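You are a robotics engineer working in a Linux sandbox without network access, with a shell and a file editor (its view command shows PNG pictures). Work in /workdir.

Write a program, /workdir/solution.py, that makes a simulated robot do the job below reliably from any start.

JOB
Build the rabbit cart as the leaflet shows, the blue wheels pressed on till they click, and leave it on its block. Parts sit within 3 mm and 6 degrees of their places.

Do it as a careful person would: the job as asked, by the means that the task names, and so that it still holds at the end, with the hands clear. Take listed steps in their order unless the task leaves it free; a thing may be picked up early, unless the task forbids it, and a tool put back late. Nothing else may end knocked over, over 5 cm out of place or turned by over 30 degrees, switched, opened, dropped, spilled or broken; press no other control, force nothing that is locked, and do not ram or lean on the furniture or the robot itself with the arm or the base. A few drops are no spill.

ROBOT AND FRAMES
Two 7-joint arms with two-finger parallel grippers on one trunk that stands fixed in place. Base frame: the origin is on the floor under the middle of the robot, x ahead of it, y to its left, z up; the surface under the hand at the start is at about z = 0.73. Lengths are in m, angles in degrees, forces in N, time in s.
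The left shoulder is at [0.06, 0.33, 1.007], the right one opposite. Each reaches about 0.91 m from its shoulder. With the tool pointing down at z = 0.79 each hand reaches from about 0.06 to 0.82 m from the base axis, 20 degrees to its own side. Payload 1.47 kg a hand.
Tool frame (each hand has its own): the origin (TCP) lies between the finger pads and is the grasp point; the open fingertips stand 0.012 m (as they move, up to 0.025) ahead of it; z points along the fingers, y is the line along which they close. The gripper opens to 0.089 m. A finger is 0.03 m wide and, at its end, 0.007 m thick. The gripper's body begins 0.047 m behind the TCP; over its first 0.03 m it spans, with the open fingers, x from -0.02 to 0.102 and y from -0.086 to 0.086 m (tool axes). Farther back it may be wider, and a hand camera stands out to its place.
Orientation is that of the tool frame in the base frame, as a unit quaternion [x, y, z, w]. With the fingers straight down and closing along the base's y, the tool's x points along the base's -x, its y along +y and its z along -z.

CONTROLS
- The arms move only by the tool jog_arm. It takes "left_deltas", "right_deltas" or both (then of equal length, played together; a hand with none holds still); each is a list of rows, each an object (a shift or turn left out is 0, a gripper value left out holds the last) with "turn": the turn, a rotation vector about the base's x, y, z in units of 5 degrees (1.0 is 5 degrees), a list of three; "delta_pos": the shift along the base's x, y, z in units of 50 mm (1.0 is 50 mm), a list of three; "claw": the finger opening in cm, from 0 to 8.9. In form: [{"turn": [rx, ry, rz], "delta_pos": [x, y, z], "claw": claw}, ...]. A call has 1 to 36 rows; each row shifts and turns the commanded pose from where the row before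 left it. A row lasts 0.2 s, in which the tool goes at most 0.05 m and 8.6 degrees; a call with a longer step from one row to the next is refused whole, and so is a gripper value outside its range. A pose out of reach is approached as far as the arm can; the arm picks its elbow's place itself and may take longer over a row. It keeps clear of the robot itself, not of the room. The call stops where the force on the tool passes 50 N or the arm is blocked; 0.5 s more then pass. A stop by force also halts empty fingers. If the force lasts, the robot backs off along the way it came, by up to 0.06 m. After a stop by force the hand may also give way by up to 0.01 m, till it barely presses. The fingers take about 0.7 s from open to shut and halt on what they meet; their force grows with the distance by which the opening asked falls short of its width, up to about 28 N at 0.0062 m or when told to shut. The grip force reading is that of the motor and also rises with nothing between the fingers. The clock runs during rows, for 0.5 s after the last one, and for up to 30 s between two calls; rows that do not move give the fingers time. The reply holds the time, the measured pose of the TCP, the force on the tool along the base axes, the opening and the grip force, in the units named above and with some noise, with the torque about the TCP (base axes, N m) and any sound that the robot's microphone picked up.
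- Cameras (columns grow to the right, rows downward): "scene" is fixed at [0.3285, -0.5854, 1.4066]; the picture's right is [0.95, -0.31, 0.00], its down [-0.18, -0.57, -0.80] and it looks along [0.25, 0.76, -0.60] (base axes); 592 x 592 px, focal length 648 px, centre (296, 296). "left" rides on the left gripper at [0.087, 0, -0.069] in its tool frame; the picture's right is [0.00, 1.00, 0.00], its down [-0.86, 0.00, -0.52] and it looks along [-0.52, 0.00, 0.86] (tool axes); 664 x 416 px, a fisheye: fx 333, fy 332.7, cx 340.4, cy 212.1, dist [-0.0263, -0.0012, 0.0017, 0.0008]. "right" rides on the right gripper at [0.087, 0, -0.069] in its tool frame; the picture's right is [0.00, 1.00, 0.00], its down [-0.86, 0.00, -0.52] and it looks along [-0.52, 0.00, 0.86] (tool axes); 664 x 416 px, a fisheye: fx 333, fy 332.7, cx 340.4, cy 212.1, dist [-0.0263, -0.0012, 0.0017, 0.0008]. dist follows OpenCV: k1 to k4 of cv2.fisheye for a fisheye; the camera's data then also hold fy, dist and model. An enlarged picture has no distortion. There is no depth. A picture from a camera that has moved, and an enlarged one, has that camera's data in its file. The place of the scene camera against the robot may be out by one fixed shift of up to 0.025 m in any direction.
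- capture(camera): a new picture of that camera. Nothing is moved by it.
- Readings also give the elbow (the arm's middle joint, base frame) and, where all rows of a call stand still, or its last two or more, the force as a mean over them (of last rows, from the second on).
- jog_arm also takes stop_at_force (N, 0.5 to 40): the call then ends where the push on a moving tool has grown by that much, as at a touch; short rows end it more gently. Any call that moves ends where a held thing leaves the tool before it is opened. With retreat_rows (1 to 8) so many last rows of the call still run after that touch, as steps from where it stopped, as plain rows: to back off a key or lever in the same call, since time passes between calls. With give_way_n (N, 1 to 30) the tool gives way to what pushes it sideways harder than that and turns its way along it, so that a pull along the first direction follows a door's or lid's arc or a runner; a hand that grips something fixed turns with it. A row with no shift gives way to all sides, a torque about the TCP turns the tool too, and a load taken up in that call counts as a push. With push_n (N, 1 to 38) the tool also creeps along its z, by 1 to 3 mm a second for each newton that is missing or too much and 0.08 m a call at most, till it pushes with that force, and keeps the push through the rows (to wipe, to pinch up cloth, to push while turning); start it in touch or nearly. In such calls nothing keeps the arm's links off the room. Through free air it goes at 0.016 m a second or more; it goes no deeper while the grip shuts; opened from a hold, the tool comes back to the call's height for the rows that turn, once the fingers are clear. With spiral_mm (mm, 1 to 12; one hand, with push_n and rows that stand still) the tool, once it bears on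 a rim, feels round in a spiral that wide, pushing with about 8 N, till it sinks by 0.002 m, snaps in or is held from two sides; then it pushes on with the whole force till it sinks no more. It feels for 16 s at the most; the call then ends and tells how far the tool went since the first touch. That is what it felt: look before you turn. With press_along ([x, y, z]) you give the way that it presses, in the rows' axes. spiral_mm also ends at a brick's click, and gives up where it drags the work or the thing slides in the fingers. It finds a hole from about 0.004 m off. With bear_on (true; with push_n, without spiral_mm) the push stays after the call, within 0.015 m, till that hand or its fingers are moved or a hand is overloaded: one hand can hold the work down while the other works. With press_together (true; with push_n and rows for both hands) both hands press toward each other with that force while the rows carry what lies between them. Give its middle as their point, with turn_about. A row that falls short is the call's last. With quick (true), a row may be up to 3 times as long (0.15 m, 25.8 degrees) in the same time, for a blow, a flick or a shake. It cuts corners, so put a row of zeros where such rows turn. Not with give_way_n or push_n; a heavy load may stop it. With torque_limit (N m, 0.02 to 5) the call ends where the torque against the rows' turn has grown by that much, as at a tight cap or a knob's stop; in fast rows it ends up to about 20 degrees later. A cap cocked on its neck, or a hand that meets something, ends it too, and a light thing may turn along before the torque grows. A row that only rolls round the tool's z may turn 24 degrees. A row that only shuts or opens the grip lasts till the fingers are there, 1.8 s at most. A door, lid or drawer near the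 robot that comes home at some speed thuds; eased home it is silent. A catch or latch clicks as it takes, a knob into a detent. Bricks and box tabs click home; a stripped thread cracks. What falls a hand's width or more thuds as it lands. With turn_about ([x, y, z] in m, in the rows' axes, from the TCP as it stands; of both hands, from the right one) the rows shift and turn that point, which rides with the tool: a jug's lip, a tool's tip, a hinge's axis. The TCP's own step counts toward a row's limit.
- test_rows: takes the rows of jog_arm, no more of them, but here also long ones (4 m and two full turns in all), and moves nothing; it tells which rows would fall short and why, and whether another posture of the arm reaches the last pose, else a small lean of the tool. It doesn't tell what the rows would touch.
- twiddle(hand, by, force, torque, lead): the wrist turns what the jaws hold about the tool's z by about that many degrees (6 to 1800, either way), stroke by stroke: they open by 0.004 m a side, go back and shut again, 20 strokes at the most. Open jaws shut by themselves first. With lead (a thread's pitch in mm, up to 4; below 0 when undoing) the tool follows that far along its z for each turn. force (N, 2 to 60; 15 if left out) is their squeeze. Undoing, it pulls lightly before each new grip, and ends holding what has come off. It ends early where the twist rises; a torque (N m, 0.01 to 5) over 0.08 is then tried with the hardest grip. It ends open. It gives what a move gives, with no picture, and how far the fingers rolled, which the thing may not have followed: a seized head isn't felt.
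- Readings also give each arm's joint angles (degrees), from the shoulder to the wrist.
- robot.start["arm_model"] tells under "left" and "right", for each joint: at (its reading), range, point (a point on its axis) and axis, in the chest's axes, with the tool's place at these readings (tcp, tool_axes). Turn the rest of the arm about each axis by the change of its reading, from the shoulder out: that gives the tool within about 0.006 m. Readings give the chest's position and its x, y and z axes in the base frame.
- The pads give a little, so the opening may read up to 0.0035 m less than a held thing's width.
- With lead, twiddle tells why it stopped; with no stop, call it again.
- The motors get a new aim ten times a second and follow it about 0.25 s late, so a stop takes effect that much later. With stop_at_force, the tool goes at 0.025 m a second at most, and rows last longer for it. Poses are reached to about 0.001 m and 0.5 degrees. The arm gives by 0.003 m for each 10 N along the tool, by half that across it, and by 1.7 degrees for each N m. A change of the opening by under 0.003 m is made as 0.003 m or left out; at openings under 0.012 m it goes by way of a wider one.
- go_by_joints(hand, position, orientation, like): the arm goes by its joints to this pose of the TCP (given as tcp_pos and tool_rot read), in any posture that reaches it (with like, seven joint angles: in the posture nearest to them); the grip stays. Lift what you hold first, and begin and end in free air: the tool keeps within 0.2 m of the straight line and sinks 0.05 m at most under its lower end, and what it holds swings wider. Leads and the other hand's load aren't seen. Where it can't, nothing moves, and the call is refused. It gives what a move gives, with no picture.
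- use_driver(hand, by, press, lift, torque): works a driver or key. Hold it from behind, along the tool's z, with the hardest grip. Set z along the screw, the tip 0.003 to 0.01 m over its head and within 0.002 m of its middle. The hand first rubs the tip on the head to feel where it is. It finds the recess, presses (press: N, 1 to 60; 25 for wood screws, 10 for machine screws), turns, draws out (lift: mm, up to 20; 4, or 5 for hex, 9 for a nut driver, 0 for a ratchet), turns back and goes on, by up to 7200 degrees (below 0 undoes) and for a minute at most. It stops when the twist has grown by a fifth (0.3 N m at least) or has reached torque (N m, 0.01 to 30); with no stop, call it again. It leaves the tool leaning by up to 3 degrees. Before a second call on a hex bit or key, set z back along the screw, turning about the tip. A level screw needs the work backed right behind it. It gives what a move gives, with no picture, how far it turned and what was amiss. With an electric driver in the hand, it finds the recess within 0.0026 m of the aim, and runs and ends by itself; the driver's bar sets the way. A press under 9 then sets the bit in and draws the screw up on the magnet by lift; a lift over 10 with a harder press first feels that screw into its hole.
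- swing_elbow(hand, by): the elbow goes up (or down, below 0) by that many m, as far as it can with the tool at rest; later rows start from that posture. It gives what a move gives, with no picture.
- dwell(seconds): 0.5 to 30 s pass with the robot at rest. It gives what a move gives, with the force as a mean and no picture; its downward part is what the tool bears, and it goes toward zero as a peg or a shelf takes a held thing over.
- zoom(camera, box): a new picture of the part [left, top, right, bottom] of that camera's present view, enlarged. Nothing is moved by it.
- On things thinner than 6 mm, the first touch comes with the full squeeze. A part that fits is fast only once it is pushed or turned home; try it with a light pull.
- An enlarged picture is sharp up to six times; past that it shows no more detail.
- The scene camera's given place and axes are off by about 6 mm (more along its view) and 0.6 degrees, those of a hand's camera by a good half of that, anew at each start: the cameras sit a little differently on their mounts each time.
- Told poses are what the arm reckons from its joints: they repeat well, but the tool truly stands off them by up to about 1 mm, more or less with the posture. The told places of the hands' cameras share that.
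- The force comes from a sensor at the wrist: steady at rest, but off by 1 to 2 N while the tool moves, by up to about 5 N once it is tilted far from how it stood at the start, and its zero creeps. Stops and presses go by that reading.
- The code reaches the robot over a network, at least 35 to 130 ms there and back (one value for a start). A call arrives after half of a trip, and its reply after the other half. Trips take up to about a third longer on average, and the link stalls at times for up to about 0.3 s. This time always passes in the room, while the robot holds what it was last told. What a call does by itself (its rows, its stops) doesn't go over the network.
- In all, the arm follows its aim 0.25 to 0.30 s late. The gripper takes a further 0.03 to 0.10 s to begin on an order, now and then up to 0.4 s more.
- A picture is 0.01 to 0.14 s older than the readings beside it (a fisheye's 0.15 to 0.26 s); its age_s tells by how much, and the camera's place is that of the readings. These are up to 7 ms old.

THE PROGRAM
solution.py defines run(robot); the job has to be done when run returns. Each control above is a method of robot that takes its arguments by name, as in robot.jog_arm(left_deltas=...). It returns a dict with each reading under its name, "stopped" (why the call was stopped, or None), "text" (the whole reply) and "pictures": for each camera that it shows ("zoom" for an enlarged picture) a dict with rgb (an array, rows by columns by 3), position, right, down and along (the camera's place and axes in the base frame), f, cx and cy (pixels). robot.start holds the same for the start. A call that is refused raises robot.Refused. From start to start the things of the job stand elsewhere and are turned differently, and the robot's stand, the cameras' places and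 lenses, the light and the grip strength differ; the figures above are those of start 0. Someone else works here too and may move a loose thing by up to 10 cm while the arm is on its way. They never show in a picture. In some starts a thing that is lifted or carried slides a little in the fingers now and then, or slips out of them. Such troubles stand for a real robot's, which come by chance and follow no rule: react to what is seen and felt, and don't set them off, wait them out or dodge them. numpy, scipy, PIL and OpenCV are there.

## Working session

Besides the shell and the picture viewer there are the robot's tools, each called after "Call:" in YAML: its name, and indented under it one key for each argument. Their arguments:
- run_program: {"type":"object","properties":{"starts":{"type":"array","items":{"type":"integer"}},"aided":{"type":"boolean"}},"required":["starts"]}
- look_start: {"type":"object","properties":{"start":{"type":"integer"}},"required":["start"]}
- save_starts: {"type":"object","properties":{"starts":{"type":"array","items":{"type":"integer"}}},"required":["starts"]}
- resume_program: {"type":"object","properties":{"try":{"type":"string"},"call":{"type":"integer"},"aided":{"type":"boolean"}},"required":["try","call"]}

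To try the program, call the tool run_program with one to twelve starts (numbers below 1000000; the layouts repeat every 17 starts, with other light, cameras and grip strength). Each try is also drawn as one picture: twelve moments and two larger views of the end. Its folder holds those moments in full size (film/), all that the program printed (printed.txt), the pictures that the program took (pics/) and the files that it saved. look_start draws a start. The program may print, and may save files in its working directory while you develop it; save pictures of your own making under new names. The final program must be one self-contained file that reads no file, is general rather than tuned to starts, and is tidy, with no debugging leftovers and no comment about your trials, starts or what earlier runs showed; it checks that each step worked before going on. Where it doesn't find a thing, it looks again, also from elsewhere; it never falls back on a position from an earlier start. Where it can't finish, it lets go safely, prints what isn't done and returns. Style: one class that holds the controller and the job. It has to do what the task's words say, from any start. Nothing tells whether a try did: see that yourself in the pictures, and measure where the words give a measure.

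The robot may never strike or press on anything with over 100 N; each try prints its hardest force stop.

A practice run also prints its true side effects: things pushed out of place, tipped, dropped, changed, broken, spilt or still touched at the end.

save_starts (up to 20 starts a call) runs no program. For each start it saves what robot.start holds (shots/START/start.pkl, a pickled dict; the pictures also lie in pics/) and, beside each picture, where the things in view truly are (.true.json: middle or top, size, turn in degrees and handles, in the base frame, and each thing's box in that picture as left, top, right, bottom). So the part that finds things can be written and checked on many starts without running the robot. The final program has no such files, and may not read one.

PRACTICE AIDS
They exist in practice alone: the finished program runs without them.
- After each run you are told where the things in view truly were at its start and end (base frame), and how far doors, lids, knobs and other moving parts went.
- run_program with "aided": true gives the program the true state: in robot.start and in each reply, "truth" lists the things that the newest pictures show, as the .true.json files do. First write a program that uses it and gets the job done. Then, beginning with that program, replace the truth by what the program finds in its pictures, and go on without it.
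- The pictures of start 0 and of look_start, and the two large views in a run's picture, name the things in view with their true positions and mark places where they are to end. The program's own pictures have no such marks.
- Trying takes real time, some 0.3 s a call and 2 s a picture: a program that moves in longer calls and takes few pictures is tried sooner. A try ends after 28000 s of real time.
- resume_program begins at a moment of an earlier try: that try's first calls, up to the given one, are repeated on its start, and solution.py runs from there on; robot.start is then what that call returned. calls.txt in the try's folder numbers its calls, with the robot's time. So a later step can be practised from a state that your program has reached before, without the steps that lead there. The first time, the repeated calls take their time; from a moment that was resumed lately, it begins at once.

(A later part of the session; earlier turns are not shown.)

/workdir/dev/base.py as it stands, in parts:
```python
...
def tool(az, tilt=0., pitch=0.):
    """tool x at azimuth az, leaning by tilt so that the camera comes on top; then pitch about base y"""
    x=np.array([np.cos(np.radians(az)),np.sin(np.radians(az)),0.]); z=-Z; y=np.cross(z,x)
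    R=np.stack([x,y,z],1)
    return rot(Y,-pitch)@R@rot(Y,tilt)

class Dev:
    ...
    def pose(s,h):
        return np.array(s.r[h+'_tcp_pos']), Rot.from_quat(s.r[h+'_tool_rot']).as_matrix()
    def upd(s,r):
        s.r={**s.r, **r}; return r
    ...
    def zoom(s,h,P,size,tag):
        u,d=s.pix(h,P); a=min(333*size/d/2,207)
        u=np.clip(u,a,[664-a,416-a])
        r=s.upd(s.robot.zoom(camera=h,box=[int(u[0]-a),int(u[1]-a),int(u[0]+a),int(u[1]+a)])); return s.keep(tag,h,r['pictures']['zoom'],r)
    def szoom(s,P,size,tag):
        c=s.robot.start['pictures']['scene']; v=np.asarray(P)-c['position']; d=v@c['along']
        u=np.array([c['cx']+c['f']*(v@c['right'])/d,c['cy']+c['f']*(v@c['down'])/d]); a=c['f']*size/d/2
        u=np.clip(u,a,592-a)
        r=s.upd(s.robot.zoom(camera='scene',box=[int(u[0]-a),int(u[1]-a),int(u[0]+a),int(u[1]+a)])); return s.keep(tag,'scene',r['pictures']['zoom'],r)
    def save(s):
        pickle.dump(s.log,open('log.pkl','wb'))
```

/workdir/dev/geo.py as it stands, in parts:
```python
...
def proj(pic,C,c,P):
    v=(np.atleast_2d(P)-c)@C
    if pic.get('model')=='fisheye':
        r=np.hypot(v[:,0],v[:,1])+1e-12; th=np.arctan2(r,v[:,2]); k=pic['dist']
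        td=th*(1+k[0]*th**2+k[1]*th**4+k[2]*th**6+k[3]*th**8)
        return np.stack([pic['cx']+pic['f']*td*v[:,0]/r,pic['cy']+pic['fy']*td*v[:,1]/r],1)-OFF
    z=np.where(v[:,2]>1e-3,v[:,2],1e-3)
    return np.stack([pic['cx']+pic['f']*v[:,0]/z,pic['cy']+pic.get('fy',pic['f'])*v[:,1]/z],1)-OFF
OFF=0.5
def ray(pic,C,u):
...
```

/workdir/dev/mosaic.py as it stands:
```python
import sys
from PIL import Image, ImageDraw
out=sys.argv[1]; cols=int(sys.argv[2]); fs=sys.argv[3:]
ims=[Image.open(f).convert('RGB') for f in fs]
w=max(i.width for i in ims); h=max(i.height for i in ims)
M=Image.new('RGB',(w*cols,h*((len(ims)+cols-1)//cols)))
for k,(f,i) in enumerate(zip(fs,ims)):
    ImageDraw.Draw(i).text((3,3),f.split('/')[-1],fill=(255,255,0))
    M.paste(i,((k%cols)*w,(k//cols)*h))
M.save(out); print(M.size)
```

```bash
cd /workdir; R=$(ls -d runs/* | tail -1); echo $R; cut -c1-200 $R/printed.txt | sed 's/  */ /g' | sed 's/\] \[[0-9. ,-]*\]$/]/' | head -84
```

```text
runs/005_start0
left t 3.6 p [0.66 0.2 0.85] err [ 0.5 -0.3 1.1] [-0.23 -0.06 -0.15] F [2.9, -3.5, 0.2] T [0.37, 0.29, -0.3] w 0.0888 0.0 J [32.0, 49.1, -49.0, 89.2, 79.8, 86.9, -129.3] STOP None
moved cmd [0. 0. 0.] [0. 0. 0.] meas [-0.1 -0.3 1. ] [-0.18 -0.11 -0.04]
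x cmd [0.2 0. 0. ] [0. 0. 0.] meas [ 0.6 -0.7 0.9] [-0.18 -0.11 -0.04]
x cmd [0.4 0. 0. ] [0. 0. 0.] meas [ 0.6 -0.7 1. ] [-0.18 -0.11 -0.04]
x cmd [0.6 0. 0. ] [0. 0. 0.] meas [ 0.6 -0.6 1. ] [-0.18 -0.11 -0.04]
x cmd [0.8 0. 0. ] [0. 0. 0.] meas [ 0.6 -0.6 1. ] [-0.18 -0.11 -0.04]
x cmd [1. 0. 0.] [0. 0. 0.] meas [ 0.6 -0.7 1. ] [-0.18 -0.11 -0.04]
x cmd [1.2 0. 0. ] [0. 0. 0.] meas [ 1.7 -0.8 0.9] [-0.18 -0.11 -0.04]
x cmd [1.4 0. 0. ] [0. 0. 0.] meas [ 1.7 -0.9 1. ] [-0.18 -0.11 -0.04]
x cmd [1.6 0. 0. ] [0. 0. 0.] meas [ 1.7 -0.8 1. ] [-0.18 -0.11 -0.04]
x cmd [1.8 0. 0. ] [0. 0. 0.] meas [ 1.7 -0.8 1. ] [-0.18 -0.11 -0.04]
x cmd [2. 0. 0.] [0. 0. 0.] meas [ 1.7 -0.8 1. ] [-0.18 -0.11 -0.04]
x cmd [2.2 0. 0. ] [0. 0. 0.] meas [ 2.5 -1.3 1. ] [-0.18 -0.11 -0.04]
x cmd [2.4 0. 0. ] [0. 0. 0.] meas [ 2.4 -1.2 1.1] [-0.18 -0.11 -0.04]
x cmd [2.6 0. 0. ] [0. 0. 0.] meas [ 2.9 -0.1 0.9] [-0.18 -0.11 -0.04]
x cmd [2.8 0. 0. ] [0. 0. 0.] meas [ 2.9 -0.1 0.9] [-0.18 -0.11 -0.04]
x cmd [3. 0. 0.] [0. 0. 0.] meas [ 2.9 -0.1 0.9] [-0.18 -0.11 -0.04]
x cmd [3.2 0. 0. ] [0. 0. 0.] meas [ 2.9 -0.1 0.9] [-0.18 -0.11 -0.04]
x cmd [3. 0. 0.] [0. 0. 0.] meas [ 2.9 -0.1 0.9] [-0.18 -0.11 -0.04]
x cmd [2.8 0. 0. ] [0. 0. 0.] meas [ 2.9 -0.1 0.9] [-0.18 -0.11 -0.04]
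x cmd [2.6 0. 0. ] [0. 0. 0.] meas [ 2.9 -0.1 0.9] [-0.18 -0.11 -0.04]
x cmd [2.4 0. 0. ] [0. 0. 0.] meas [ 2.9 -0.1 0.9] [-0.18 -0.11 -0.04]
x cmd [2.2 0. 0. ] [0. 0. 0.] meas [ 2.9 -0.1 0.9] [-0.18 -0.11 -0.04]
x cmd [2. 0. 0.] [0. 0. 0.] meas [ 2.9 -0.1 0.9] [-0.18 -0.11 -0.04]
x cmd [1.8 0. 0. ] [0. 0. 0.] meas [ 1.6 -1. 0.8] [-0.18 -0.11 -0.04]
x cmd [1.6 0. 0. ] [0. 0. 0.] meas [ 1.6 -1. 0.7] [-0.18 -0.11 -0.04]
x cmd [1.4 0. 0. ] [0. 0. 0.] meas [ 1.6 -1. 0.8] [-0.18 -0.11 -0.04]
x cmd [1.2 0. 0. ] [0. 0. 0.] meas [ 1.6 -1. 0.8] [-0.18 -0.11 -0.04]
x cmd [1. 0. 0.] [0. 0. 0.] meas [ 1.6 -1. 0.7] [-0.18 -0.11 -0.04]
x cmd [0.8 0. 0. ] [0. 0. 0.] meas [ 0.6 -0.5 1.1] [-0.18 -0.11 -0.04]
x cmd [0.6 0. 0. ] [0. 0. 0.] meas [ 0.6 -0.5 1. ] [-0.18 -0.11 -0.04]
x cmd [0.4 0. 0. ] [0. 0. 0.] meas [ 0.6 -0.5 1. ] [-0.18 -0.11 -0.04]
x cmd [0.2 0. 0. ] [0. 0. 0.] meas [ 0.6 -0.5 1. ] [-0.18 -0.11 -0.04]
x cmd [0. 0. 0.] [0. 0. 0.] meas [ 0.6 -0.5 1. ] [-0.18 -0.11 -0.04]
z cmd [0. 0. 0.2] [0. 0. 0.] meas [ 0.6 -0.5 1. ] [-0.18 -0.11 -0.04]
z cmd [0. 0. 0.4] [0. 0. 0.] meas [ 0.6 -0.5 1. ] [-0.18 -0.11 -0.04]
z cmd [0. 0. 0.6] [0. 0. 0.] meas [ 0.6 -0.5 1.1] [-0.18 -0.11 -0.04]
z cmd [0. 0. 0.8] [0. 0. 0.] meas [ 0.6 -0.5 1. ] [-0.18 -0.11 -0.04]
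z cmd [0. 0. 1.] [0. 0. 0.] meas [ 0.7 -0.7 2.1] [-0.18 -0.11 -0.04]
z cmd [0. 0. 1.2] [0. 0. 0.] meas [ 0.7 -0.7 2. ] [-0.18 -0.11 -0.04]
z cmd [0. 0. 1.4] [0. 0. 0.] meas [ 0.7 -0.8 2. ] [-0.18 -0.11 -0.04]
z cmd [0. 0. 1.6] [0. 0. 0.] meas [ 0.7 -0.7 2. ] [-0.18 -0.11 -0.04]
z cmd [0. 0. 1.8] [0. 0. 0.] meas [ 0.7 -0.7 2. ] [-0.18 -0.11 -0.04]
z cmd [0. 0. 2.] [0. 0. 0.] meas [ 0.6 -0.5 3. ] [-0.18 -0.11 -0.04]
z cmd [0. 0. 2.2] [0. 0. 0.] meas [ 0.6 -0.5 2.9] [-0.18 -0.11 -0.04]
z cmd [0. 0. 2.4] [0. 0. 0.] meas [ 0.6 -0.5 2.9] [-0.18 -0.11 -0.04]
z cmd [0. 0. 2.2] [0. 0. 0.] meas [ 0.6 -0.5 2.9] [-0.18 -0.11 -0.04]
z cmd [0. 0. 2.] [0. 0. 0.] meas [ 0.6 -0.5 2.9] [-0.18 -0.11 -0.04]
z cmd [0. 0. 1.8] [0. 0. 0.] meas [ 0.6 -0.5 2.9] [-0.18 -0.11 -0.04]
z cmd [0. 0. 1.6] [0. 0. 0.] meas [ 0.6 -0.5 1.8] [-0.18 -0.11 -0.04]
z cmd [0. 0. 1.4] [0. 0. 0.] meas [ 0.6 -0.5 1.9] [-0.18 -0.11 -0.04]
z cmd [0. 0. 1.2] [0. 0. 0.] meas [ 0.6 -0.6 1.9] [-0.18 -0.11 -0.04]
z cmd [0. 0. 1.] [0. 0. 0.] meas [ 0.6 -0.5 1.9] [-0.18 -0.11 -0.04]
z cmd [0. 0. 0.8] [0. 0. 0.] meas [ 0.6 -0.5 1.9] [-0.18 -0.11 -0.04]
z cmd [0. 0. 0.6] [0. 0. 0.] meas [ 0.6 -0.6 0.6] [-0.18 -0.11 -0.04]
z cmd [0. 0. 0.4] [0. 0. 0.] meas [ 0.6 -0.6 0.7] [-0.18 -0.11 -0.04]
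z cmd [0. 0. 0.2] [0. 0. 0.] meas [ 0.6 -0.6 0.7] [-0.18 -0.11 -0.04]
z cmd [0. 0. 0.] [0. 0. 0.] meas [ 0.6 -0.6 0.7] [-0.18 -0.11 -0.04]
rz cmd [0. 0. 0.] [0. 0. 0.1] meas [ 0.6 -0.6 0.7] [-0.18 -0.11 -0.04]
rz cmd [0. 0. 0.] [0. 0. 0.2] meas [ 0.6 -0.6 0.7] [-0.18 -0.11 -0.04]
rz cmd [0. 0. 0.] [0. 0. 0.3] meas [ 0.4 -0.6 0.5] [-0.23 -0.18 0.42]
rz cmd [0. 0. 0.] [0. 0. 0.4] meas [ 0.4 -0.6 0.4] [-0.23 -0.18 0.42]
rz cmd [0. 0. 0.] [0. 0. 0.5] meas [ 0.3 -0.6 0.4] [-0.23 -0.18 0.42]
rz cmd [0. 0. 0.] [0. 0. 0.6] meas [ 0.4 -0.6 0.4] [-0.23 -0.18 0.42]
rz cmd [0. 0. 0.] [0. 0. 0.7] meas [ 0.4 -0.6 0.4] [-0.23 -0.18 0.42]
rz cmd [0. 0. 0.] [0. 0. 0.8] meas [ 0.4 -1. 0.6] [-0.18 -0.1 0.83]
rz cmd [0. 0. 0.] [0. 0. 0.9] meas [ 0.3 -0.6 0.3] [-0.23 -0.14 0.93]
rz cmd [0. 0. 0.] [0. 0. 1.] meas [ 0.3 -0.6 0.4] [-0.23 -0.14 0.93]
rz cmd [0. 0. 0.] [0. 0. 1.1] meas [ 0.3 -0.6 0.4] [-0.23 -0.14 0.93]
rz cmd [0. 0. 0.] [0. 0. 1.2] meas [ 0.3 -0.6 0.3] [-0.23 -0.14 0.93]
rz cmd [0. 0. 0.] [0. 0. 1.1] meas [ 0.3 -0.6 0.3] [-0.23 -0.14 0.93]
rz cmd [0. 0. 0.] [0. 0. 1.] meas [ 0.3 -0.6 0.3] [-0.23 -0.14 0.93]
rz cmd [0. 0. 0.] [0. 0. 0.9] meas [ 0.3 -0.6 0.3] [-0.23 -0.14 0.93]
rz cmd [0. 0. 0.] [0. 0. 0.8] meas [ 0.3 -0.6 0.4] [-0.23 -0.14 0.93]
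rz cmd [0. 0. 0.] [0. 0. 0.7] meas [ 0.3 -0.6 0.3] [-0.23 -0.14 0.93]
rz cmd [0. 0. 0.] [0. 0. 0.6] meas [ 0.3 -0.6 0.2] [-0.15 -0.1 0.39]
rz cmd [0. 0. 0.] [0. 0. 0.5] meas [ 0.3 -0.6 0.3] [-0.23 -0.18 0.42]
rz cmd [0. 0. 0.] [0. 0. 0.4] meas [ 0.3 -0.6 0.3] [-0.23 -0.18 0.42]
rz cmd [0. 0. 0.] [0. 0. 0.3] meas [ 0.3 -0.6 0.3] [-0.23 -0.18 0.42]
rz cmd [0. 0. 0.] [0. 0. 0.2] meas [ 0.3 -0.6 0.3] [-0.23 -0.18 0.42]
rz cmd [0. 0. 0.] [0. 0. 0.1] meas [ 0.4 -0.6 0.3] [-0.15 -0.14 -0.12]
rz cmd [0. 0. 0.] [0. 0. 0.] meas [ 0.4 -0.6 0.3] [-0.23 -0.06 -0.15]
x saf cmd [0.2 0. 0. ] [0. 0. 0.] meas [ 0.4 -0.6 0.3] [-0.15 -0.14 -0.12]
x saf cmd [0.4 0. 0. ] [0. 0. 0.] meas [ 0.4 -0.5 0.3] [-0.15 -0.14 -0.12]
```

```bash
cd /workdir
cat >> dev/geo.py <<'EOF'

def circle(c,a,b,r,n=40,inward=False):
    t=np.linspace(0,2*np.pi,n,endpoint=False); a=np.array(a,float); b=np.array(b,float)
    N=np.cos(t)[:,None]*a+np.sin(t)[:,None]*b; T=-np.sin(t)[:,None]*a+np.cos(t)[:,None]*b
    return np.array(c)+r*N,T,N
def line(p,q,nrm,n=12,m=.1):
    t=np.linspace(m,1-m,n)[:,None]; p=np.array(p,float);q=np.array(q,float)
    return p+t*(q-p),np.tile((q-p)/np.linalg.norm(q-p),(n,1)),np.tile(np.array(nrm,float),(n,1))
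def search(pic,C,c,P,T,N,w,rng,thr=2.):
    """edge where w.rgb falls along N"""
    H,W=pic['rgb'].shape[:2]
    u=proj(pic,C,c,P); t=proj(pic,C,c,P+T*1e-4)-u; t/=np.linalg.norm(t,axis=1)[:,None]+1e-12; n=np.c_[-t[:,1],t[:,0]]
    n*=np.sign(((proj(pic,C,c,P+N*1e-4)-u)*n).sum(1))[:,None]
    g=gaussian_filter(pic['rgb'].astype(float)@np.array(w,float),.8)
    R=max(2.5,rng*pic['f']/np.median(np.linalg.norm(P-c,axis=1))); s=np.arange(-int(R)-1,int(R)+1.01,.5)
    prof=0
    for a in(-1,0,1):
        q=u[:,None]+s[None,:,None]*n[:,None]+a*t[:,None]
        prof=prof+map_coordinates(g,[q[...,1],q[...,0]],order=1,mode='nearest')/3
    gr=prof[:,:-2]-prof[:,2:]; s=s[1:-1]
    k=gr[:,1:-1].argmax(1)+1; r=np.arange(len(u)); a,b,cc=gr[r,k-1],gr[r,k],gr[r,k+1]
    ok=(b>thr)&(b>=a)&(b>=cc)&(u[:,0]>3)&(u[:,0]<W-3)&(u[:,1]>3)&(u[:,1]<H-3)
    d=s[k]+.25*(a-cc)/(a-2*b+cc-1e-9)
    return u+d[:,None]*n,n,ok
def shapefit(views,model,x0,rngs=(.002,.001,.0005,.0004),draw=None,prior=10):
    x=np.array(x0,float)
    for rng in rngs:
        obs=[]
        for pic,C,c in views:
            obs.append([search(pic,C,c,P,T,N,w,rng) for (P,T,N),w in model(x,c,pic)])
        xs=x.copy()
        def res(x):
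            out=[(x-xs)/prior]
            for (pic,C,c),ob in zip(views,obs):
                for ((P,T,N),w),(tg,n,ok) in zip(model(x,c,pic),ob):
                    out.append((((proj(pic,C,c,P)-tg)*n).sum(1)*np.linalg.norm(P-c,axis=1)/pic['f']*1000)[ok])
            return np.concatenate(out)
        o=least_squares(res,x,loss='cauchy',f_scale=max(.1,rng*200)); x=o.x
    print('n',len(o.fun),'med',round(np.median(np.abs(o.fun)),3))
    if draw:
        ims=[]
        for (pic,C,c),ob in zip(views,obs):
            im=pic['rgb'].copy()
            for ((P,T,N),w),(tg,n,ok) in zip(model(x,c,pic),ob):
                for u,k in zip(proj(pic,C,c,P),ok):
                    if abs(u).max()<3000: cv2.circle(im,(int(u[0]*16),int(u[1]*16)),16,(255,0,255) if k else (255,255,255),-1,cv2.LINE_AA,4)
            ims.append(im)
        cv2.imwrite(draw,np.hstack(ims)[...,::-1])
    return x
def onplane(v,u,axis,val):
    pic,C,c=v; d=ray(pic,C,np.array(u,float)); return c+d*((val-c[axis])/d[:,axis])[:,None]
EOF
cat > dev/a2.py <<'EOF'
import sys; sys.path.insert(0,'dev')
from geo import *
log=pickle.load(open('runs/003_start0/log2.pkl','rb'))
V={e['tag']:(e['pic'],*e['true']) for e in log if 'true' in e}
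B=np.array([.66,.05,0]);k=1992/1932
X,Y,Z=np.eye(3)
print('deck',1000*(onplane(V['L_topz'],np.array([[219,311],[219,392],[374,345],[434,359],[140,262],[505,436]])*k,2,.818)-B))
print('side',1000*(onplane(V['L_side2z'],(np.array([[1478,343],[1743,342],[1380,249],[1843,247],[1386,266],[1838,264],[1438,365],[1788,363],[1388,316],[1838,316],[1356,237],[1866,232],[1533,366],[1690,364],[1538,397]])-[1288,0])*k,1,.0875)-B))
def deck(x,c,pic):
    hx,hy1,hy2,r,z,s0,s1,sy0,sy1=x/1000; w=(-1,1,0); w=(1,-1,0)
    o=B+[0,0,z]
    return [(circle(o+[hx,hy1,0],X,Y,r),w),(circle(o+[hx,hy2,0],X,Y,r),w),(line(o+[s0,sy0,0],o+[s1,sy0,0],-Y),w),(line(o+[s0,sy1,0],o+[s1,sy1,0],Y),w),(line(o+[s0,sy0,0],o+[s0,sy1,0],-X,4,.3),w),(line(o+[s1,sy0,0],o+[s1,sy1,0],X,4,.3),w)]
print(shapefit([V[t] for t in('L_topz','R_topz','L_side2z')],deck,[38.5,-15,15,8.5,818,-42,-20,-2.7,2.7],rngs=(.003,.002,.001,.0005),draw='pics/f1.png'))
def side(x,c,pic):
    x0,x1,z,r,sx0,sx1,sz0,sz1,zb,y,xc,zc,xb=x/1000; w=(-1,-1,0); o=B+[0,y,0]; yl=(.5,.5,-1); e=(1,-1,0)
    return [(circle(o+[x0,0,z],X,Z,r),w),(circle(o+[x1,0,z],X,Z,r),w),(line(o+[sx0,0,sz0],o+[sx1,0,sz0],-Z),yl),(line(o+[sx0,0,sz1],o+[sx1,0,sz1],Z),yl),(line(o+[sx0,0,sz0],o+[sx0,0,sz1],-X,4,.3),yl),(line(o+[sx1,0,sz0],o+[sx1,0,sz1],X,4,.3),yl),
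     (line(o+[-.056,0,zb],o+[-.028,0,zb],-Z),e),(line(o+[.056,0,zb],o+[.028,0,zb],-Z),e),(line(o+[xb,0,zb],o+[xc,0,zc],X-Z),e),(line(o+[-xb,0,zb],o+[-xc,0,zc],-X-Z),e),(line(o+[xc,0,zc],o+[xc,0,.82],X),e),(line(o+[-xc,0,zc],o+[-xc,0,.82],-X),e)]
print(shapefit([V[t] for t in('L_sidez','L_side2z','L_hole')],side,[-43,43,779,4.2,-66,66,814,820,770,37.5,72,792,60],rngs=(.003,.002,.001,.0005),draw='pics/f2.png'))
EOF
python3 dev/a2.py; python3 dev/mosaic.py pics/m1.png 1 pics/f1.png pics/f2.png
```

```text
deck [[ 38.42 -15.23 818.  ]
 [ 38.57  14.65 818.  ]
 [-18.95  -2.7  818.  ]
 [-41.25   2.48 818.  ]
 [ 67.43 -33.2  818.  ]
 [-67.79  31.08 818.  ]]
side [[ 45.14  37.5  781.4 ]
 [-44.84  37.5  781.33]
 [ 66.02  37.5  820.94]
 [-66.26  37.5  820.9 ]
 [ 66.19  37.5  814.76]
 [-66.73  37.5  814.74]
 [ 61.4   37.5  770.04]
 [-62.76  37.5  770.32]
 [ 71.8   37.5  794.32]
 [-73.32  37.5  793.43]
 [ 71.43  37.5  825.12]
 [-71.05  37.5  826.01]
 [ 27.74  37.5  769.28]
 [-28.07  37.5  770.  ]
 [ 27.76  37.5  751.13]]
n 337 med 0.047
[ 38.19 -14.85  15.15   8.41 819.87 -40.93 -18.62  -2.54   2.82]
n 437 med 0.047
[-44.73  45.1  781.31   4.38 -65.77  66.18 814.98 821.15 769.99  37.76  72.08 795.96  61.73]
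(1992, 1328)
```

View /workdir/pics/m1.png

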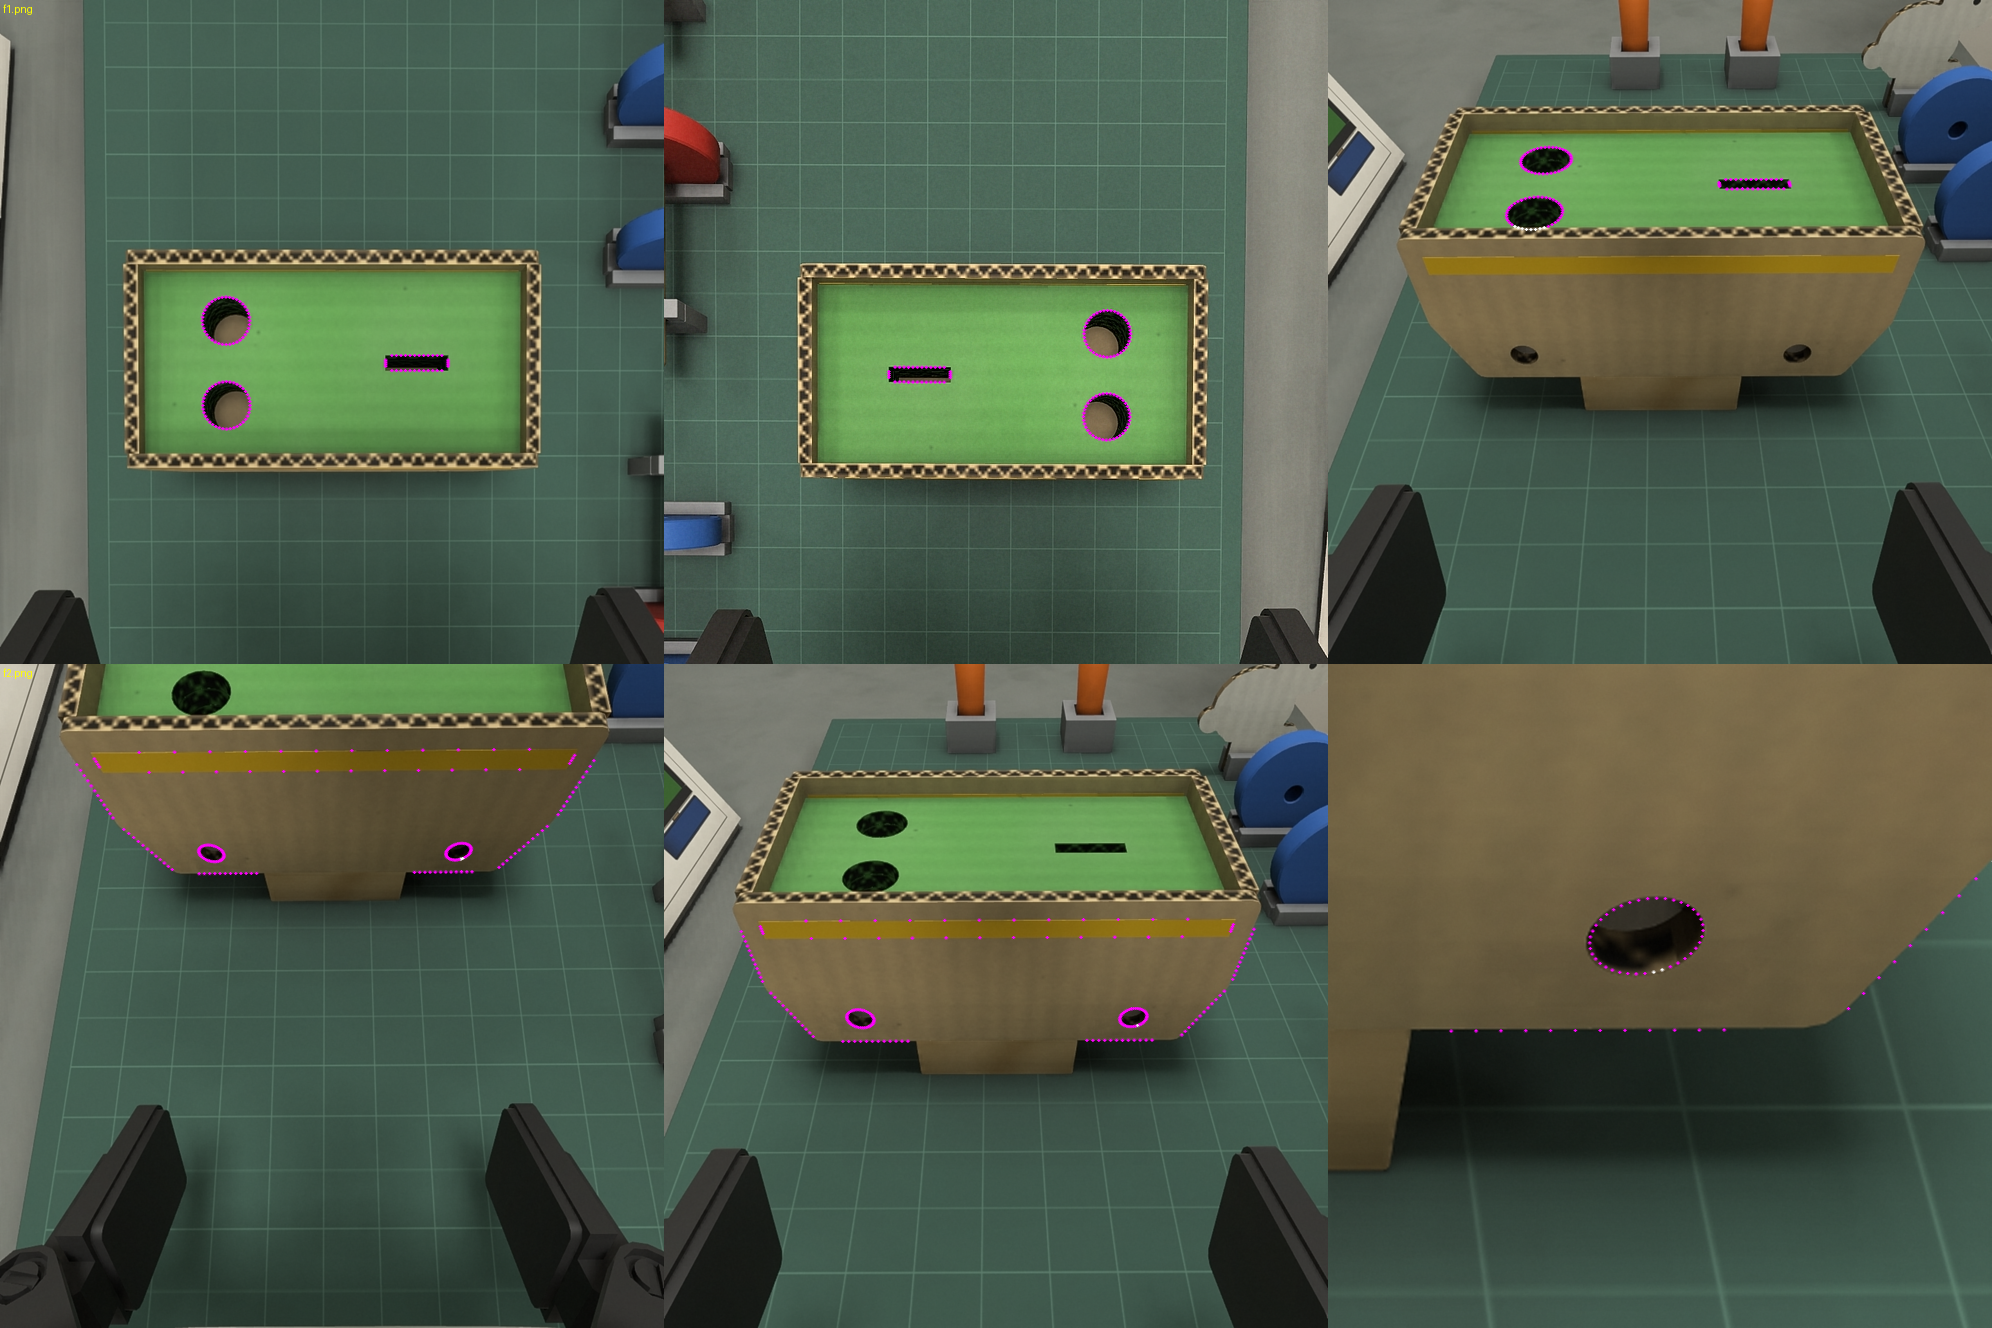

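```bash
cd /workdir
cat > dev/ik.py <<'EOF'
import pickle,numpy as np
from scipy.spatial.transform import Rotation as Rot
from scipy.optimize import least_squares
import sys; sys.path.insert(0,'/workdir/dev')
from base import *
st=pickle.load(open('/workdir/shots/0/start.pkl','rb'))
def fk(h,q):
    m=st['arm_model'][h]; R=np.eye(3); t=np.zeros(3)
    for a,p,ax,qq in zip(m['at'],m['point'],m['axis'],q):
        Ri=Rot.from_rotvec(np.radians(qq-a)*np.array(ax)/np.linalg.norm(ax)).as_matrix(); p=np.array(p)
        t=t+R@(p-Ri@p); R=R@Ri
    return R@np.array(m['tcp'])+t+[0,0,1.007], R@np.array(m['tool_axes']).T
def ik(h,p,R,q0=None):
    m=st['arm_model'][h]; lo,hi=np.array(m['range']).T
    q0=np.array([15,35,0,85,40,70,-90.]) if q0 is None else q0
    def res(q):
        P,Q=fk(h,q); return np.r_[(P-p)*1000,np.degrees(Rot.from_matrix(Q@R.T).as_rotvec())*5,(q-q0)*.002]
    o=least_squares(res,q0,bounds=(lo,hi)); return o.x,np.linalg.norm(o.fun[:6])
if __name__=='__main__':
    np.set_printoptions(precision=0,suppress=True,linewidth=200)
    for B in ([.76,0],[.76,-.1],[.76,.05],[.56,-.1],[.56,.05],[.66,-.1]):
        B=np.array([*B,0]); print('B',B*1000)
        for name,h,p,az,tilt in [('rear L','left',[.045,.06,.785],-90,45),('rear L pre','left',[.045,.16,.82],-90,45),('rear R','right',[.045,-.06,.785],90,45),('rear R pre','right',[.045,-.12,.83],90,45),('pick outer','left',[-.15,.27,.78],-90,45),('pick blue','right',[-.15,-.14,.78],90,45),('carrot','right',[.038,.015,.88],90,0),('carrot25','right',[.038,.015,.88],25,30),('carrotpick','right',[.015,-.24,.81],25,30),('rabbit','right',[-.03,0,.89],180,0),('rabbit0','right',[-.03,0,.89],0,0)]:
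            out=[]
            for pitch in (0,15,30):
                q,e=ik(h,B+p,tool(az,tilt,pitch)); out.append('%5.1f %-38s'%(e,q))
            print('  %-11s'%name,*out)
EOF
python3 dev/ik.py
```

```text
B [760.   0.   0.]
  rear L       22.3 [  1.  87.  45.  23.   0.  65. -87.]     0.0 [   8.   74.    8.   42.   46.   53. -113.]   0.0 [   6.   65.   14.   62.   58.   34. -138.]
  rear L pre   15.5 [ -7.  84.  45.  23.   0.  75. -91.]     0.0 [  -1.   66.    6.   51.   48.   59. -119.]   0.0 [  -2.   58.   10.   69.   60.   43. -143.]
  rear R       22.3 [  1.  87.  45.  23.   0.  65. -87.]     0.0 [   8.   74.    8.   42.   46.   53. -113.]   0.0 [   6.   65.   14.   62.   58.   34. -139.]
  rear R pre   16.1 [ -4.  83.  45.  23.   0.  73. -88.]     0.0 [   3.   65.    6.   50.   47.   57. -116.]   0.0 [   1.   57.   11.   68.   59.   40. -140.]
  pick outer    0.0 [  -7.   38.   -3.  102.   54.   63. -135.]   0.0 [  -6.   33.   -3.  111.   67.   54. -155.]   0.0 [ -36.   35.   31.  119.   69.   35. -175.]
  pick blue     0.0 [   4.   37.    2.  104.   60.   52. -129.]   0.0 [   6.   33.    2.  112.   76.   43. -151.]   0.0 [ -36.   46.   53.  119.   73.   12. -175.]
  carrot       74.8 [ 25.  71.  -0.  23.   0.  76. -65.]    31.7 [ 28.  73.  -7.  23.   0.  67. -63.]     0.0 [ 39.  66. -28.  43.  13.  47. -64.]  
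  carrot25      0.0 [ 38.  62. -28.  51.  33.  42. -13.]     0.0 [ 48.  59. -33.  69.  46.  17. -25.]     0.0 [ 47.  61. -23.  71.  64.  -7. -50.]  
  carrotpick    0.0 [ 21.  46. -18.  88.  51.  26. -56.]     0.0 [ 14.  45.  -3.  91.  86.   6. -98.]     0.0 [  40.   52.  -39.   95.  143.   26. -135.]
  rabbit       25.7 [  26.   69.   -0.   23.    0.   85. -154.]   0.0 [  32.   53.   -7.   54.   -2.   59. -151.]   0.0 [  36.   43.  -10.   79.  -15.   33. -139.]
  rabbit0      25.8 [26. 69. -0. 23.  0. 85. 26.]            0.0 [ 45.  58. -35.  53.  25.  62.  18.]     0.0 [ 62.  55. -49.  77.  35.  37.  13.]  
B [ 760. -100.    0.]
  rear L       39.3 [  9.  88.  44.  23.   0.  57. -82.]     9.7 [ 11.  89.  44.  23.   0.  49. -92.]     0.0 [  16.   74.   13.   47.   50.   31. -125.]
  rear L pre   20.8 [  1.  85.  45.  23.   0.  68. -86.]     0.0 [   8.   70.    7.   45.   46.   54. -111.]   0.0 [   6.   61.   13.   64.   57.   36. -136.]
  rear R       16.7 [ -7.  87.  45.  23.   0.  72. -93.]     0.0 [  -1.   70.    7.   49.   48.   57. -121.]   0.0 [  -2.   62.   11.   67.   60.   41. -146.]
  rear R pre   17.4 [-12.  83.  45.  23.   0.  78. -94.]     0.0 [  -6.   65.    5.   50.   47.   64. -121.]   0.0 [  -7.   56.    8.   69.   59.   48. -145.]
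  pick outer    0.0 [   1.   37.    1.  104.   59.   55. -130.]   0.0 [   3.   33.    1.  113.   74.   45. -153.]   0.0 [ -37.   42.   48.  120.   73.   18. -175.]
  pick blue     0.0 [  -4.   38.   -2.  103.   55.   60. -134.]   0.0 [  -3.   33.   -2.  112.   69.   51. -155.]   0.0 [ -36.   36.   36.  120.   71.   30. -175.]
  carrot       47.1 [ 18.  71.  -0.  23.   0.  80. -72.]     1.1 [ 21.  72.  -5.  23.   0.  71. -70.]     0.0 [ 38.  53. -27.  69.  16.  34. -75.]  
  carrot25      0.0 [ 35.  52. -26.  70.  38.  35. -28.]     0.0 [ 39.  49. -23.  82.  53.  11. -46.]     0.0 [ 14.  51.  17.  87.  44. -23. -62.]  
  carrotpick    0.0 [ 11.  46. -17.  87.  53.  30. -66.]     0.0 [   6.   44.   -6.   92.   87.   15. -105.]   0.0 [  22.   47.  -29.   97.  135.   31. -141.]
  rabbit        0.0 [  21.   62.   -7.   34.    6.   84. -163.]   0.0 [  22.   41.   -2.   75.   -5.   50. -157.]   0.0 [  26.   34.   -7.   93.  -16.   25. -146.]
  rabbit0       0.0 [ 27.  64. -26.  33.  23.  85.  13.]     0.0 [ 45.  48. -38.  74.  28.  53.   6.]     0.0 [ 60.  47. -49.  92.  40.  31.  -1.]  
B [760.  50.   0.]
  rear L       18.1 [ -3.  87.  45.  23.   0.  69. -90.]     0.0 [   4.   71.    7.   47.   48.   54. -118.]   0.0 [   2.   63.   13.   65.   60.   38. -143.]
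  rear L pre   16.9 [-11.  84.  45.  23.   0.  77. -94.]     0.0 [  -5.   66.    6.   50.   47.   62. -121.]   0.0 [  -6.   57.    9.   69.   59.   47. -145.]
  rear R       29.3 [  5.  88.  45.  23.   0.  62. -85.]     0.0 [  12.   82.    9.   29.   41.   54. -105.]   0.0 [  10.   69.   14.   56.   55.   32. -133.]
  rear R pre   19.6 [  0.  84.  45.  23.   0.  69. -86.]     0.0 [   7.   68.    7.   46.   46.   55. -112.]   0.0 [   5.   59.   12.   65.   57.   37. -136.]
  pick outer    0.0 [ -11.   40.   -4.   99.   51.   67. -136.]   0.0 [ -11.   35.   -4.  109.   63.   58. -156.]   0.0 [ -35.   35.   23.  117.   67.   42. -175.]
  pick blue     0.0 [   8.   38.    5.  103.   61.   49. -126.]   0.0 [  10.   34.    4.  111.   78.   39. -149.]   0.0 [ -34.   53.   59.  116.   73.    2. -175.]
  carrot       91.7 [ 28.  72.  -0.  23.   0.  73. -62.]    50.3 [ 32.  73.  -8.  23.   0.  65. -60.]    12.4 [ 35.  76. -17.  23.   0.  55. -56.]  
  carrot25      0.9 [29. 76. -2. 23.  0. 52.  4.]            0.0 [ 50.  66. -37.  59.  40.  22. -14.]     0.0 [ 56.  70. -39.  64.  56.   1. -27.]  
  carrotpick    0.0 [ 27.  48. -20.  86.  50.  25. -50.]     0.0 [ 15.  47.   2.  90.  77.  -1. -88.]     0.0 [  48.   56.  -43.   92.  146.   23. -129.]
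  rabbit       43.0 [  30.   70.   -0.   23.    0.   82. -150.]   0.7 [  34.   71.   -8.   23.    0.   74. -148.]   0.0 [  40.   50.  -12.   68.  -12.   39. -138.]
  rabbit0      43.0 [30. 70. -0. 23.  0. 82. 30.]            0.8 [34. 71. -9. 23.  0. 74. 32.]            0.0 [ 60.  59. -47.  66.  31.  42.  21.]  
B [ 560. -100.    0.]
  rear L        0.0 [  17.   43.   10.   95.   62.   39. -116.]   0.0 [  20.   40.   11.  102.   80.   28. -141.]   0.0 [  35.   38.   -6.  105.  111.   30. -172.]
  rear L pre    0.0 [  11.   34.    5.  104.   61.   49. -120.]   0.0 [  13.   30.    5.  112.   76.   37. -143.]   0.0 [  21.   28.   -2.  116.  100.   35. -172.]
  rear R        0.0 [   2.   36.    1.  106.   59.   54. -130.]   0.0 [   4.   32.    1.  114.   75.   45. -152.]   0.0 [ -38.   42.   51.  121.   73.   16. -175.]
  rear R pre    0.0 [  -1.   31.   -3.  106.   55.   62. -129.]   0.0 [   0.   26.   -3.  115.   67.   52. -149.]   0.0 [   3.   23.   -5.  122.   85.   48. -173.]
  pick outer    0.0 [   9.   11.   -4.  146.   74.   48. -148.]   0.0 [  12.    8.   -4.  152.   92.   43. -172.]   0.0 [ -83.  -59.   98.  161.  127.   93. -175.]
  pick blue     0.0 [   2.   11.   -9.  145.   64.   54. -151.]   0.0 [   4.    8.  -10.  152.   79.   49. -173.]   0.0 [  84.  -55. -103.  165.   24.   -2. -154.]
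  carrot        0.0 [ 34.  28. -12.  94.   6.  58. -70.]     0.0 [ 40.  20. -15. 111.  -3.  36. -61.]     0.0 [ 75.  24. -49. 123.   9.  14. -66.]  
  carrot25      0.0 [ 58.  19. -31. 124.  35.  12. -27.]     0.0 [ 22.  20.  15. 127.  59. -19. -57.]     0.0 [ 16.  27.  20. 135.  31. -45. -35.]  
  carrotpick    0.0 [ 11.  16. -10. 133.  75.  14. -94.]     0.0 [  24.   17.  -25.  134.  124.   21. -144.]   0.0 [  24.   17.  -29.  140.  148.   39. -171.]
  rabbit        0.0 [  20.   15.    6.  112.   -2.   54. -153.]   0.0 [  22.    8.    5.  126.  -14.   34. -142.]   0.0 [  24.    4.    3.  135.  -44.   19. -114.]
  rabbit0       0.0 [ 41.  15. -16. 111.   5.  54.  22.]     0.0 [ 38.   8. -10. 126. -10.  34.  36.]     0.0 [114.  49. -86. 132.  67.  32. -13.]  
B [560.  50.   0.]
  rear L        0.0 [   6.   37.    3.  105.   61.   50. -127.]   0.0 [   9.   33.    3.  113.   78.   41. -150.]   0.0 [ -36.   49.   58.  119.   73.    6. -175.]
  rear L pre    0.0 [  -1.   32.   -2.  106.   56.   61. -129.]   0.0 [   1.   27.   -2.  115.   69.   51. -150.]   0.0 [   4.   24.   -5.  122.   87.   47. -174.]
  rear R        0.0 [  14.   40.    8.  100.   63.   43. -120.]   0.0 [  16.   37.    8.  106.   81.   32. -145.]   0.0 [  30.   35.   -5.  110.  109.   33. -175.]
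  rear R pre    0.0 [  10.   32.    4.  104.   60.   50. -120.]   0.0 [  12.   28.    5.  112.   75.   39. -142.]   0.0 [  20.   26.   -1.  117.   98.   35. -170.]
  pick outer    0.0 [  -6.   14.  -15.  141.   54.   60. -154.]   0.0 [  -6.   11.  -16.  148.   67.   56. -174.]   0.0 [  73.  -45. -104.  159.   29.   18. -164.]
  pick blue     0.0 [  17.   13.    3.  143.   84.   41. -145.]   0.0 [  22.   10.    1.  148.  105.   37. -171.]   0.0 [ 106.   42.  -77.  156.  132.   70. -175.]
  carrot        0.0 [ 45.  46. -14.  66.  11.  70. -59.]     0.0 [ 54.  36. -20.  87.   3.  47. -53.]     0.0 [ 76.  38. -42. 101.   7.  27. -50.]  
  carrot25      0.0 [ 76.  36. -42. 105.  39.  21. -12.]     0.0 [ 86.  42. -46. 110.  60.   3. -28.]     0.0 [ 48.  39.   5. 108.  62. -38. -51.]  
  carrotpick    0.0 [ 25.  19.  -3. 131.  72.   2. -74.]     0.0 [  71.   29.  -51.  129.  138.   18. -129.]   0.0 [  93.   54.  -70.  138.  162.   39. -128.]
  rabbit        0.0 [  33.   30.    7.   89.   -4.   61. -139.]   0.0 [  37.   23.    5.  104.  -17.   44. -127.]   0.0 [  43.   19.    0.  113.  -41.   31. -105.]
  rabbit0       0.0 [ 61.  33. -28.  89.  17.  63.  29.]     0.0 [ 85.  33. -50. 104.  21.  44.  28.]     0.0 [109.  53. -75. 112.  50.  36.  14.]  
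B [ 660. -100.    0.]
  rear L        0.0 [  16.   61.    7.   64.   50.   50. -102.]   0.0 [  15.   55.   12.   77.   58.   33. -123.]   0.0 [  17.   53.   13.   83.   82.   22. -154.]
  rear L pre    0.0 [   8.   51.    5.   75.   51.   57. -109.]   0.0 [   8.   45.    8.   87.   61.   41. -129.]   0.0 [  11.   42.    7.   94.   82.   32. -157.]
  rear R        0.0 [  -0.   53.    3.   77.   51.   61. -118.]   0.0 [  -0.   46.    5.   90.   62.   47. -139.]   0.0 [   2.   43.    4.   97.   82.   41. -165.]
  rear R pre    0.0 [  -4.   48.    1.   76.   49.   68. -118.]   0.0 [  -4.   41.    2.   90.   59.   55. -138.]   0.0 [  -3.   37.    2.   99.   75.   47. -161.]
  pick outer    0.0 [   5.   24.   -2.  127.   67.   51. -140.]   0.0 [   9.   20.   -3.  133.   84.   45. -163.]   0.0 [ -67.   59.   66.  148.   -3.   -9. -122.]
  pick blue     0.0 [  -1.   24.   -5.  126.   61.   57. -143.]   0.0 [   1.   20.   -7.  133.   76.   50. -165.]   0.0 [ -72.   46.   69.  142.   58.   10. -175.]
  carrot        0.0 [ 30.  51. -16.  58.  13.  73. -75.]     0.0 [ 38.  38. -20.  84.   9.  46. -73.]     0.0 [ 52.  36. -33. 101.  13.  21. -72.]  
  carrot25      0.0 [ 47.  34. -28. 101.  41.  23. -33.]     0.0 [ 41.  33. -14. 106.  64.  -3. -60.]     0.0 [ 11.  38.  22. 115.  33. -36. -46.]  
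  carrotpick    0.0 [ 12.  30. -13. 113.  62.  20. -80.]     0.0 [  19.   30.  -21.  114.  111.   20. -126.]   0.0 [  30.   33.  -35.  121.  143.   37. -154.]
  rabbit        0.0 [  20.   32.    3.   86.   -2.   62. -157.]   0.0 [  22.   23.    2.  104.  -10.   40. -149.]   0.0 [  29.   19.   -6.  117.  -30.   19. -131.]
  rabbit0       0.0 [ 46.  36. -32.  85.  20.  65.  10.]     0.0 [ 63.  31. -45. 103.  23.  42.   9.]     0.0 [ 85.  40. -65. 115.  49.  25.  -6.]  
```

```bash
cd /workdir
cat >> dev/base.py <<'EOF'

class Dev2(Dev):
    """keeps the commanded pose"""
    def __init__(s,robot):
        super().__init__(robot); s.cmd={h:s.pose(h) for h in('left','right')}
        np.set_printoptions(precision=4,suppress=True,linewidth=250)
    def mk(s,h,p,R,step,turn,n=None):
        p0,R0=s.cmd[h]; p=p0 if p is None else np.asarray(p,float); R=R0 if R is None else R
        d=p-p0; w=np.degrees(Rot.from_matrix(R@R0.T).as_rotvec())
        n=n or max(1,int(np.ceil(max(np.linalg.norm(d)/step,np.linalg.norm(w)/turn))))
        s.cmd[h]=(p,R)
        return [{'delta_pos':list(d/n/0.05),'turn':list(w/n/5)} for _ in range(n)]
    def go(s,h,p=None,R=None,step=.04,turn=7.,claw=None,still=2,tag='',**kw):
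        rows=s.mk(h,p,R,step,turn)+[{}]*still
        if claw is not None: rows[0]['claw']=claw*100
        for i in range(0,len(rows),36):
            r=s.upd(s.robot.jog_arm(**{h+'_deltas':rows[i:i+36]},**kw))
            if r['stopped']: break
        s.tell(h,tag,r)
        if r['stopped']: s.cmd[h]=s.pose(h)
        return r
    def both(s,dl,dr,n=1,still=2,tag='',**kw):
        L=s.mk('left',s.cmd['left'][0]+dl,None,1,1,n)+[{}]*still; R=s.mk('right',s.cmd['right'][0]+dr,None,1,1,n)+[{}]*still
        r=s.upd(s.robot.jog_arm(left_deltas=L,right_deltas=R,**kw)); s.tell('left',tag,r); s.tell('right',tag,r); return r
    def tell(s,h,tag,r):
        q,Q=s.pose(h); p,R=s.cmd[h]
        extra={k:v for k,v in r.items() if not k.startswith(('left_','right_','chest')) and k not in('text','clock','pictures','truth','stopped') and 'joints allow' not in k}
        print(tag,h[0],'t',r.get('clock'),q,'e',np.round((q-p)*1000,1),np.round(np.degrees(Rot.from_matrix(Q@R.T).as_rotvec()),1),'F',s.r[h+'_force'],'w',s.r[h+'_width'],s.r[h+'_gripper_force'],r['stopped'] or '',extra or '')
    def grip(s,h,w,tag='grip'):
        r=s.upd(s.robot.jog_arm(**{h+'_deltas':[{'claw':w*100},{},{}]})); s.tell(h,tag,r); return r
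    def truth(s,*names):
        r=s.robot.capture(camera='scene')
        for t in r.get('truth',[]):
            if any(n in t['name'] for n in names): print('   TRUTH',t['name'],t['centre'],t['yaw'],t['tilt'])
EOF
cat > dev/e4.py <<'EOF'
def run(robot):
    d=Dev2(robot)
    try:
        B=np.array([.66,.05,0]); T=40
        RL=tool(-90,T); RR=tool(90,T); g=np.array([.0093,0,.0178])
        d.go('right',[.5,-.2,1.0],RR)
        for k,(wy,hx) in enumerate([(.249,.045),(.104,-.045)]):
            W=B+[-.15,wy,.7755]; P=W-RL@g
            d.go('left',P+[0,0,.13],RL,claw=.064)
            d.go('left',P+[0,0,.04]); d.zoom('left',W+[0,-.04,0],.13,'pre%d'%k)
            d.go('left',P,step=.015,stop_at_force=6); d.zoom('left',W+[0,-.04,0],.13,'at%d'%k)
            d.grip('left',0); d.zoom('left',W+[0,-.04,0],.13,'grip%d'%k)
            d.go('left',P+[0,0,.06],step=.02); d.zoom('left',W+[0,-.04,.06],.13,'held%d'%k)
            H=B+[hx,.0375,.7813]; W=H+[0,.094+.006,0]; P=W-RL@g
            d.go('left',P+[0,.01,.06]); d.go('left',P+[0,.01,0],step=.02); d.go('left',P)
            d.zoom('left',H+[0,.04,0],.16,'front%d'%k); d.zoom('left',H,.04,'tip%d'%k); d.truth('axle','body')
            d.go('left',P+[0,-.015,0],step=.004,stop_at_force=4,tag='in1'); d.zoom('left',H+[0,.04,0],.16,'in1_%d'%k)
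            d.go('left',P+[0,-.07,0],step=.005,stop_at_force=4,tag='in2')
            d.go('left',P+[0,-.085,0],step=.003,stop_at_force=4,tag='in3')
            d.go('left',P+[0,-.092,0],step=.003,stop_at_force=4,tag='in4'); d.zoom('left',H+[0,.0,0],.16,'in4_%d'%k);d.truth('axle','body')
            if k==0:
                d.grip('left',.064); d.go('left',P+[0,-.06,.05],step=.02); d.truth('axle','body')
        W=B+[-.15,-.061,.7755]; P=W-RR@g
        d.go('right',P+[0,0,.13],RR,claw=.064)
        d.go('right',P+[0,0,.04]); d.zoom('right',W,.1,'bpre')
        d.go('right',P,step=.015,stop_at_force=6); d.grip('right',0)
        d.go('right',P+[0,0,.08],step=.02); d.zoom('right',W+[0,0,.08],.08,'bheld'); d.truth('blue','rabbit')
        W=B+[-.045,-.0375-.011-.006-.006,.7813]; P=W-RR@g
        d.go('right',P+[0,-.02,.08]); d.go('right',P+[0,-.02,0],step=.02); d.zoom('right',W,.1,'bfront0'); d.go('right',P,step=.01); d.zoom('right',W,.1,'bfront')
        d.szoom(B+[0,0,.85],.4,'sc')
        for i in range(5): d.go('right',P+[0,.004+.002*i,0],tag='on',still=3)
        d.zoom('right',W,.1,'bon')
        for i in range(9):
            r=d.both(np.array([0,-.001,0]),np.array([0,.001,0]),still=3,tag='press')
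            if 'click' in r['text']: print(r['text'][-300:]); break
        d.zoom('right',W,.1,'bon2');d.truth('axle','body','blue')
    finally:
        d.save()
EOF
cat dev/base.py dev/e4.py > solution.py
```

```text
(no output)
```

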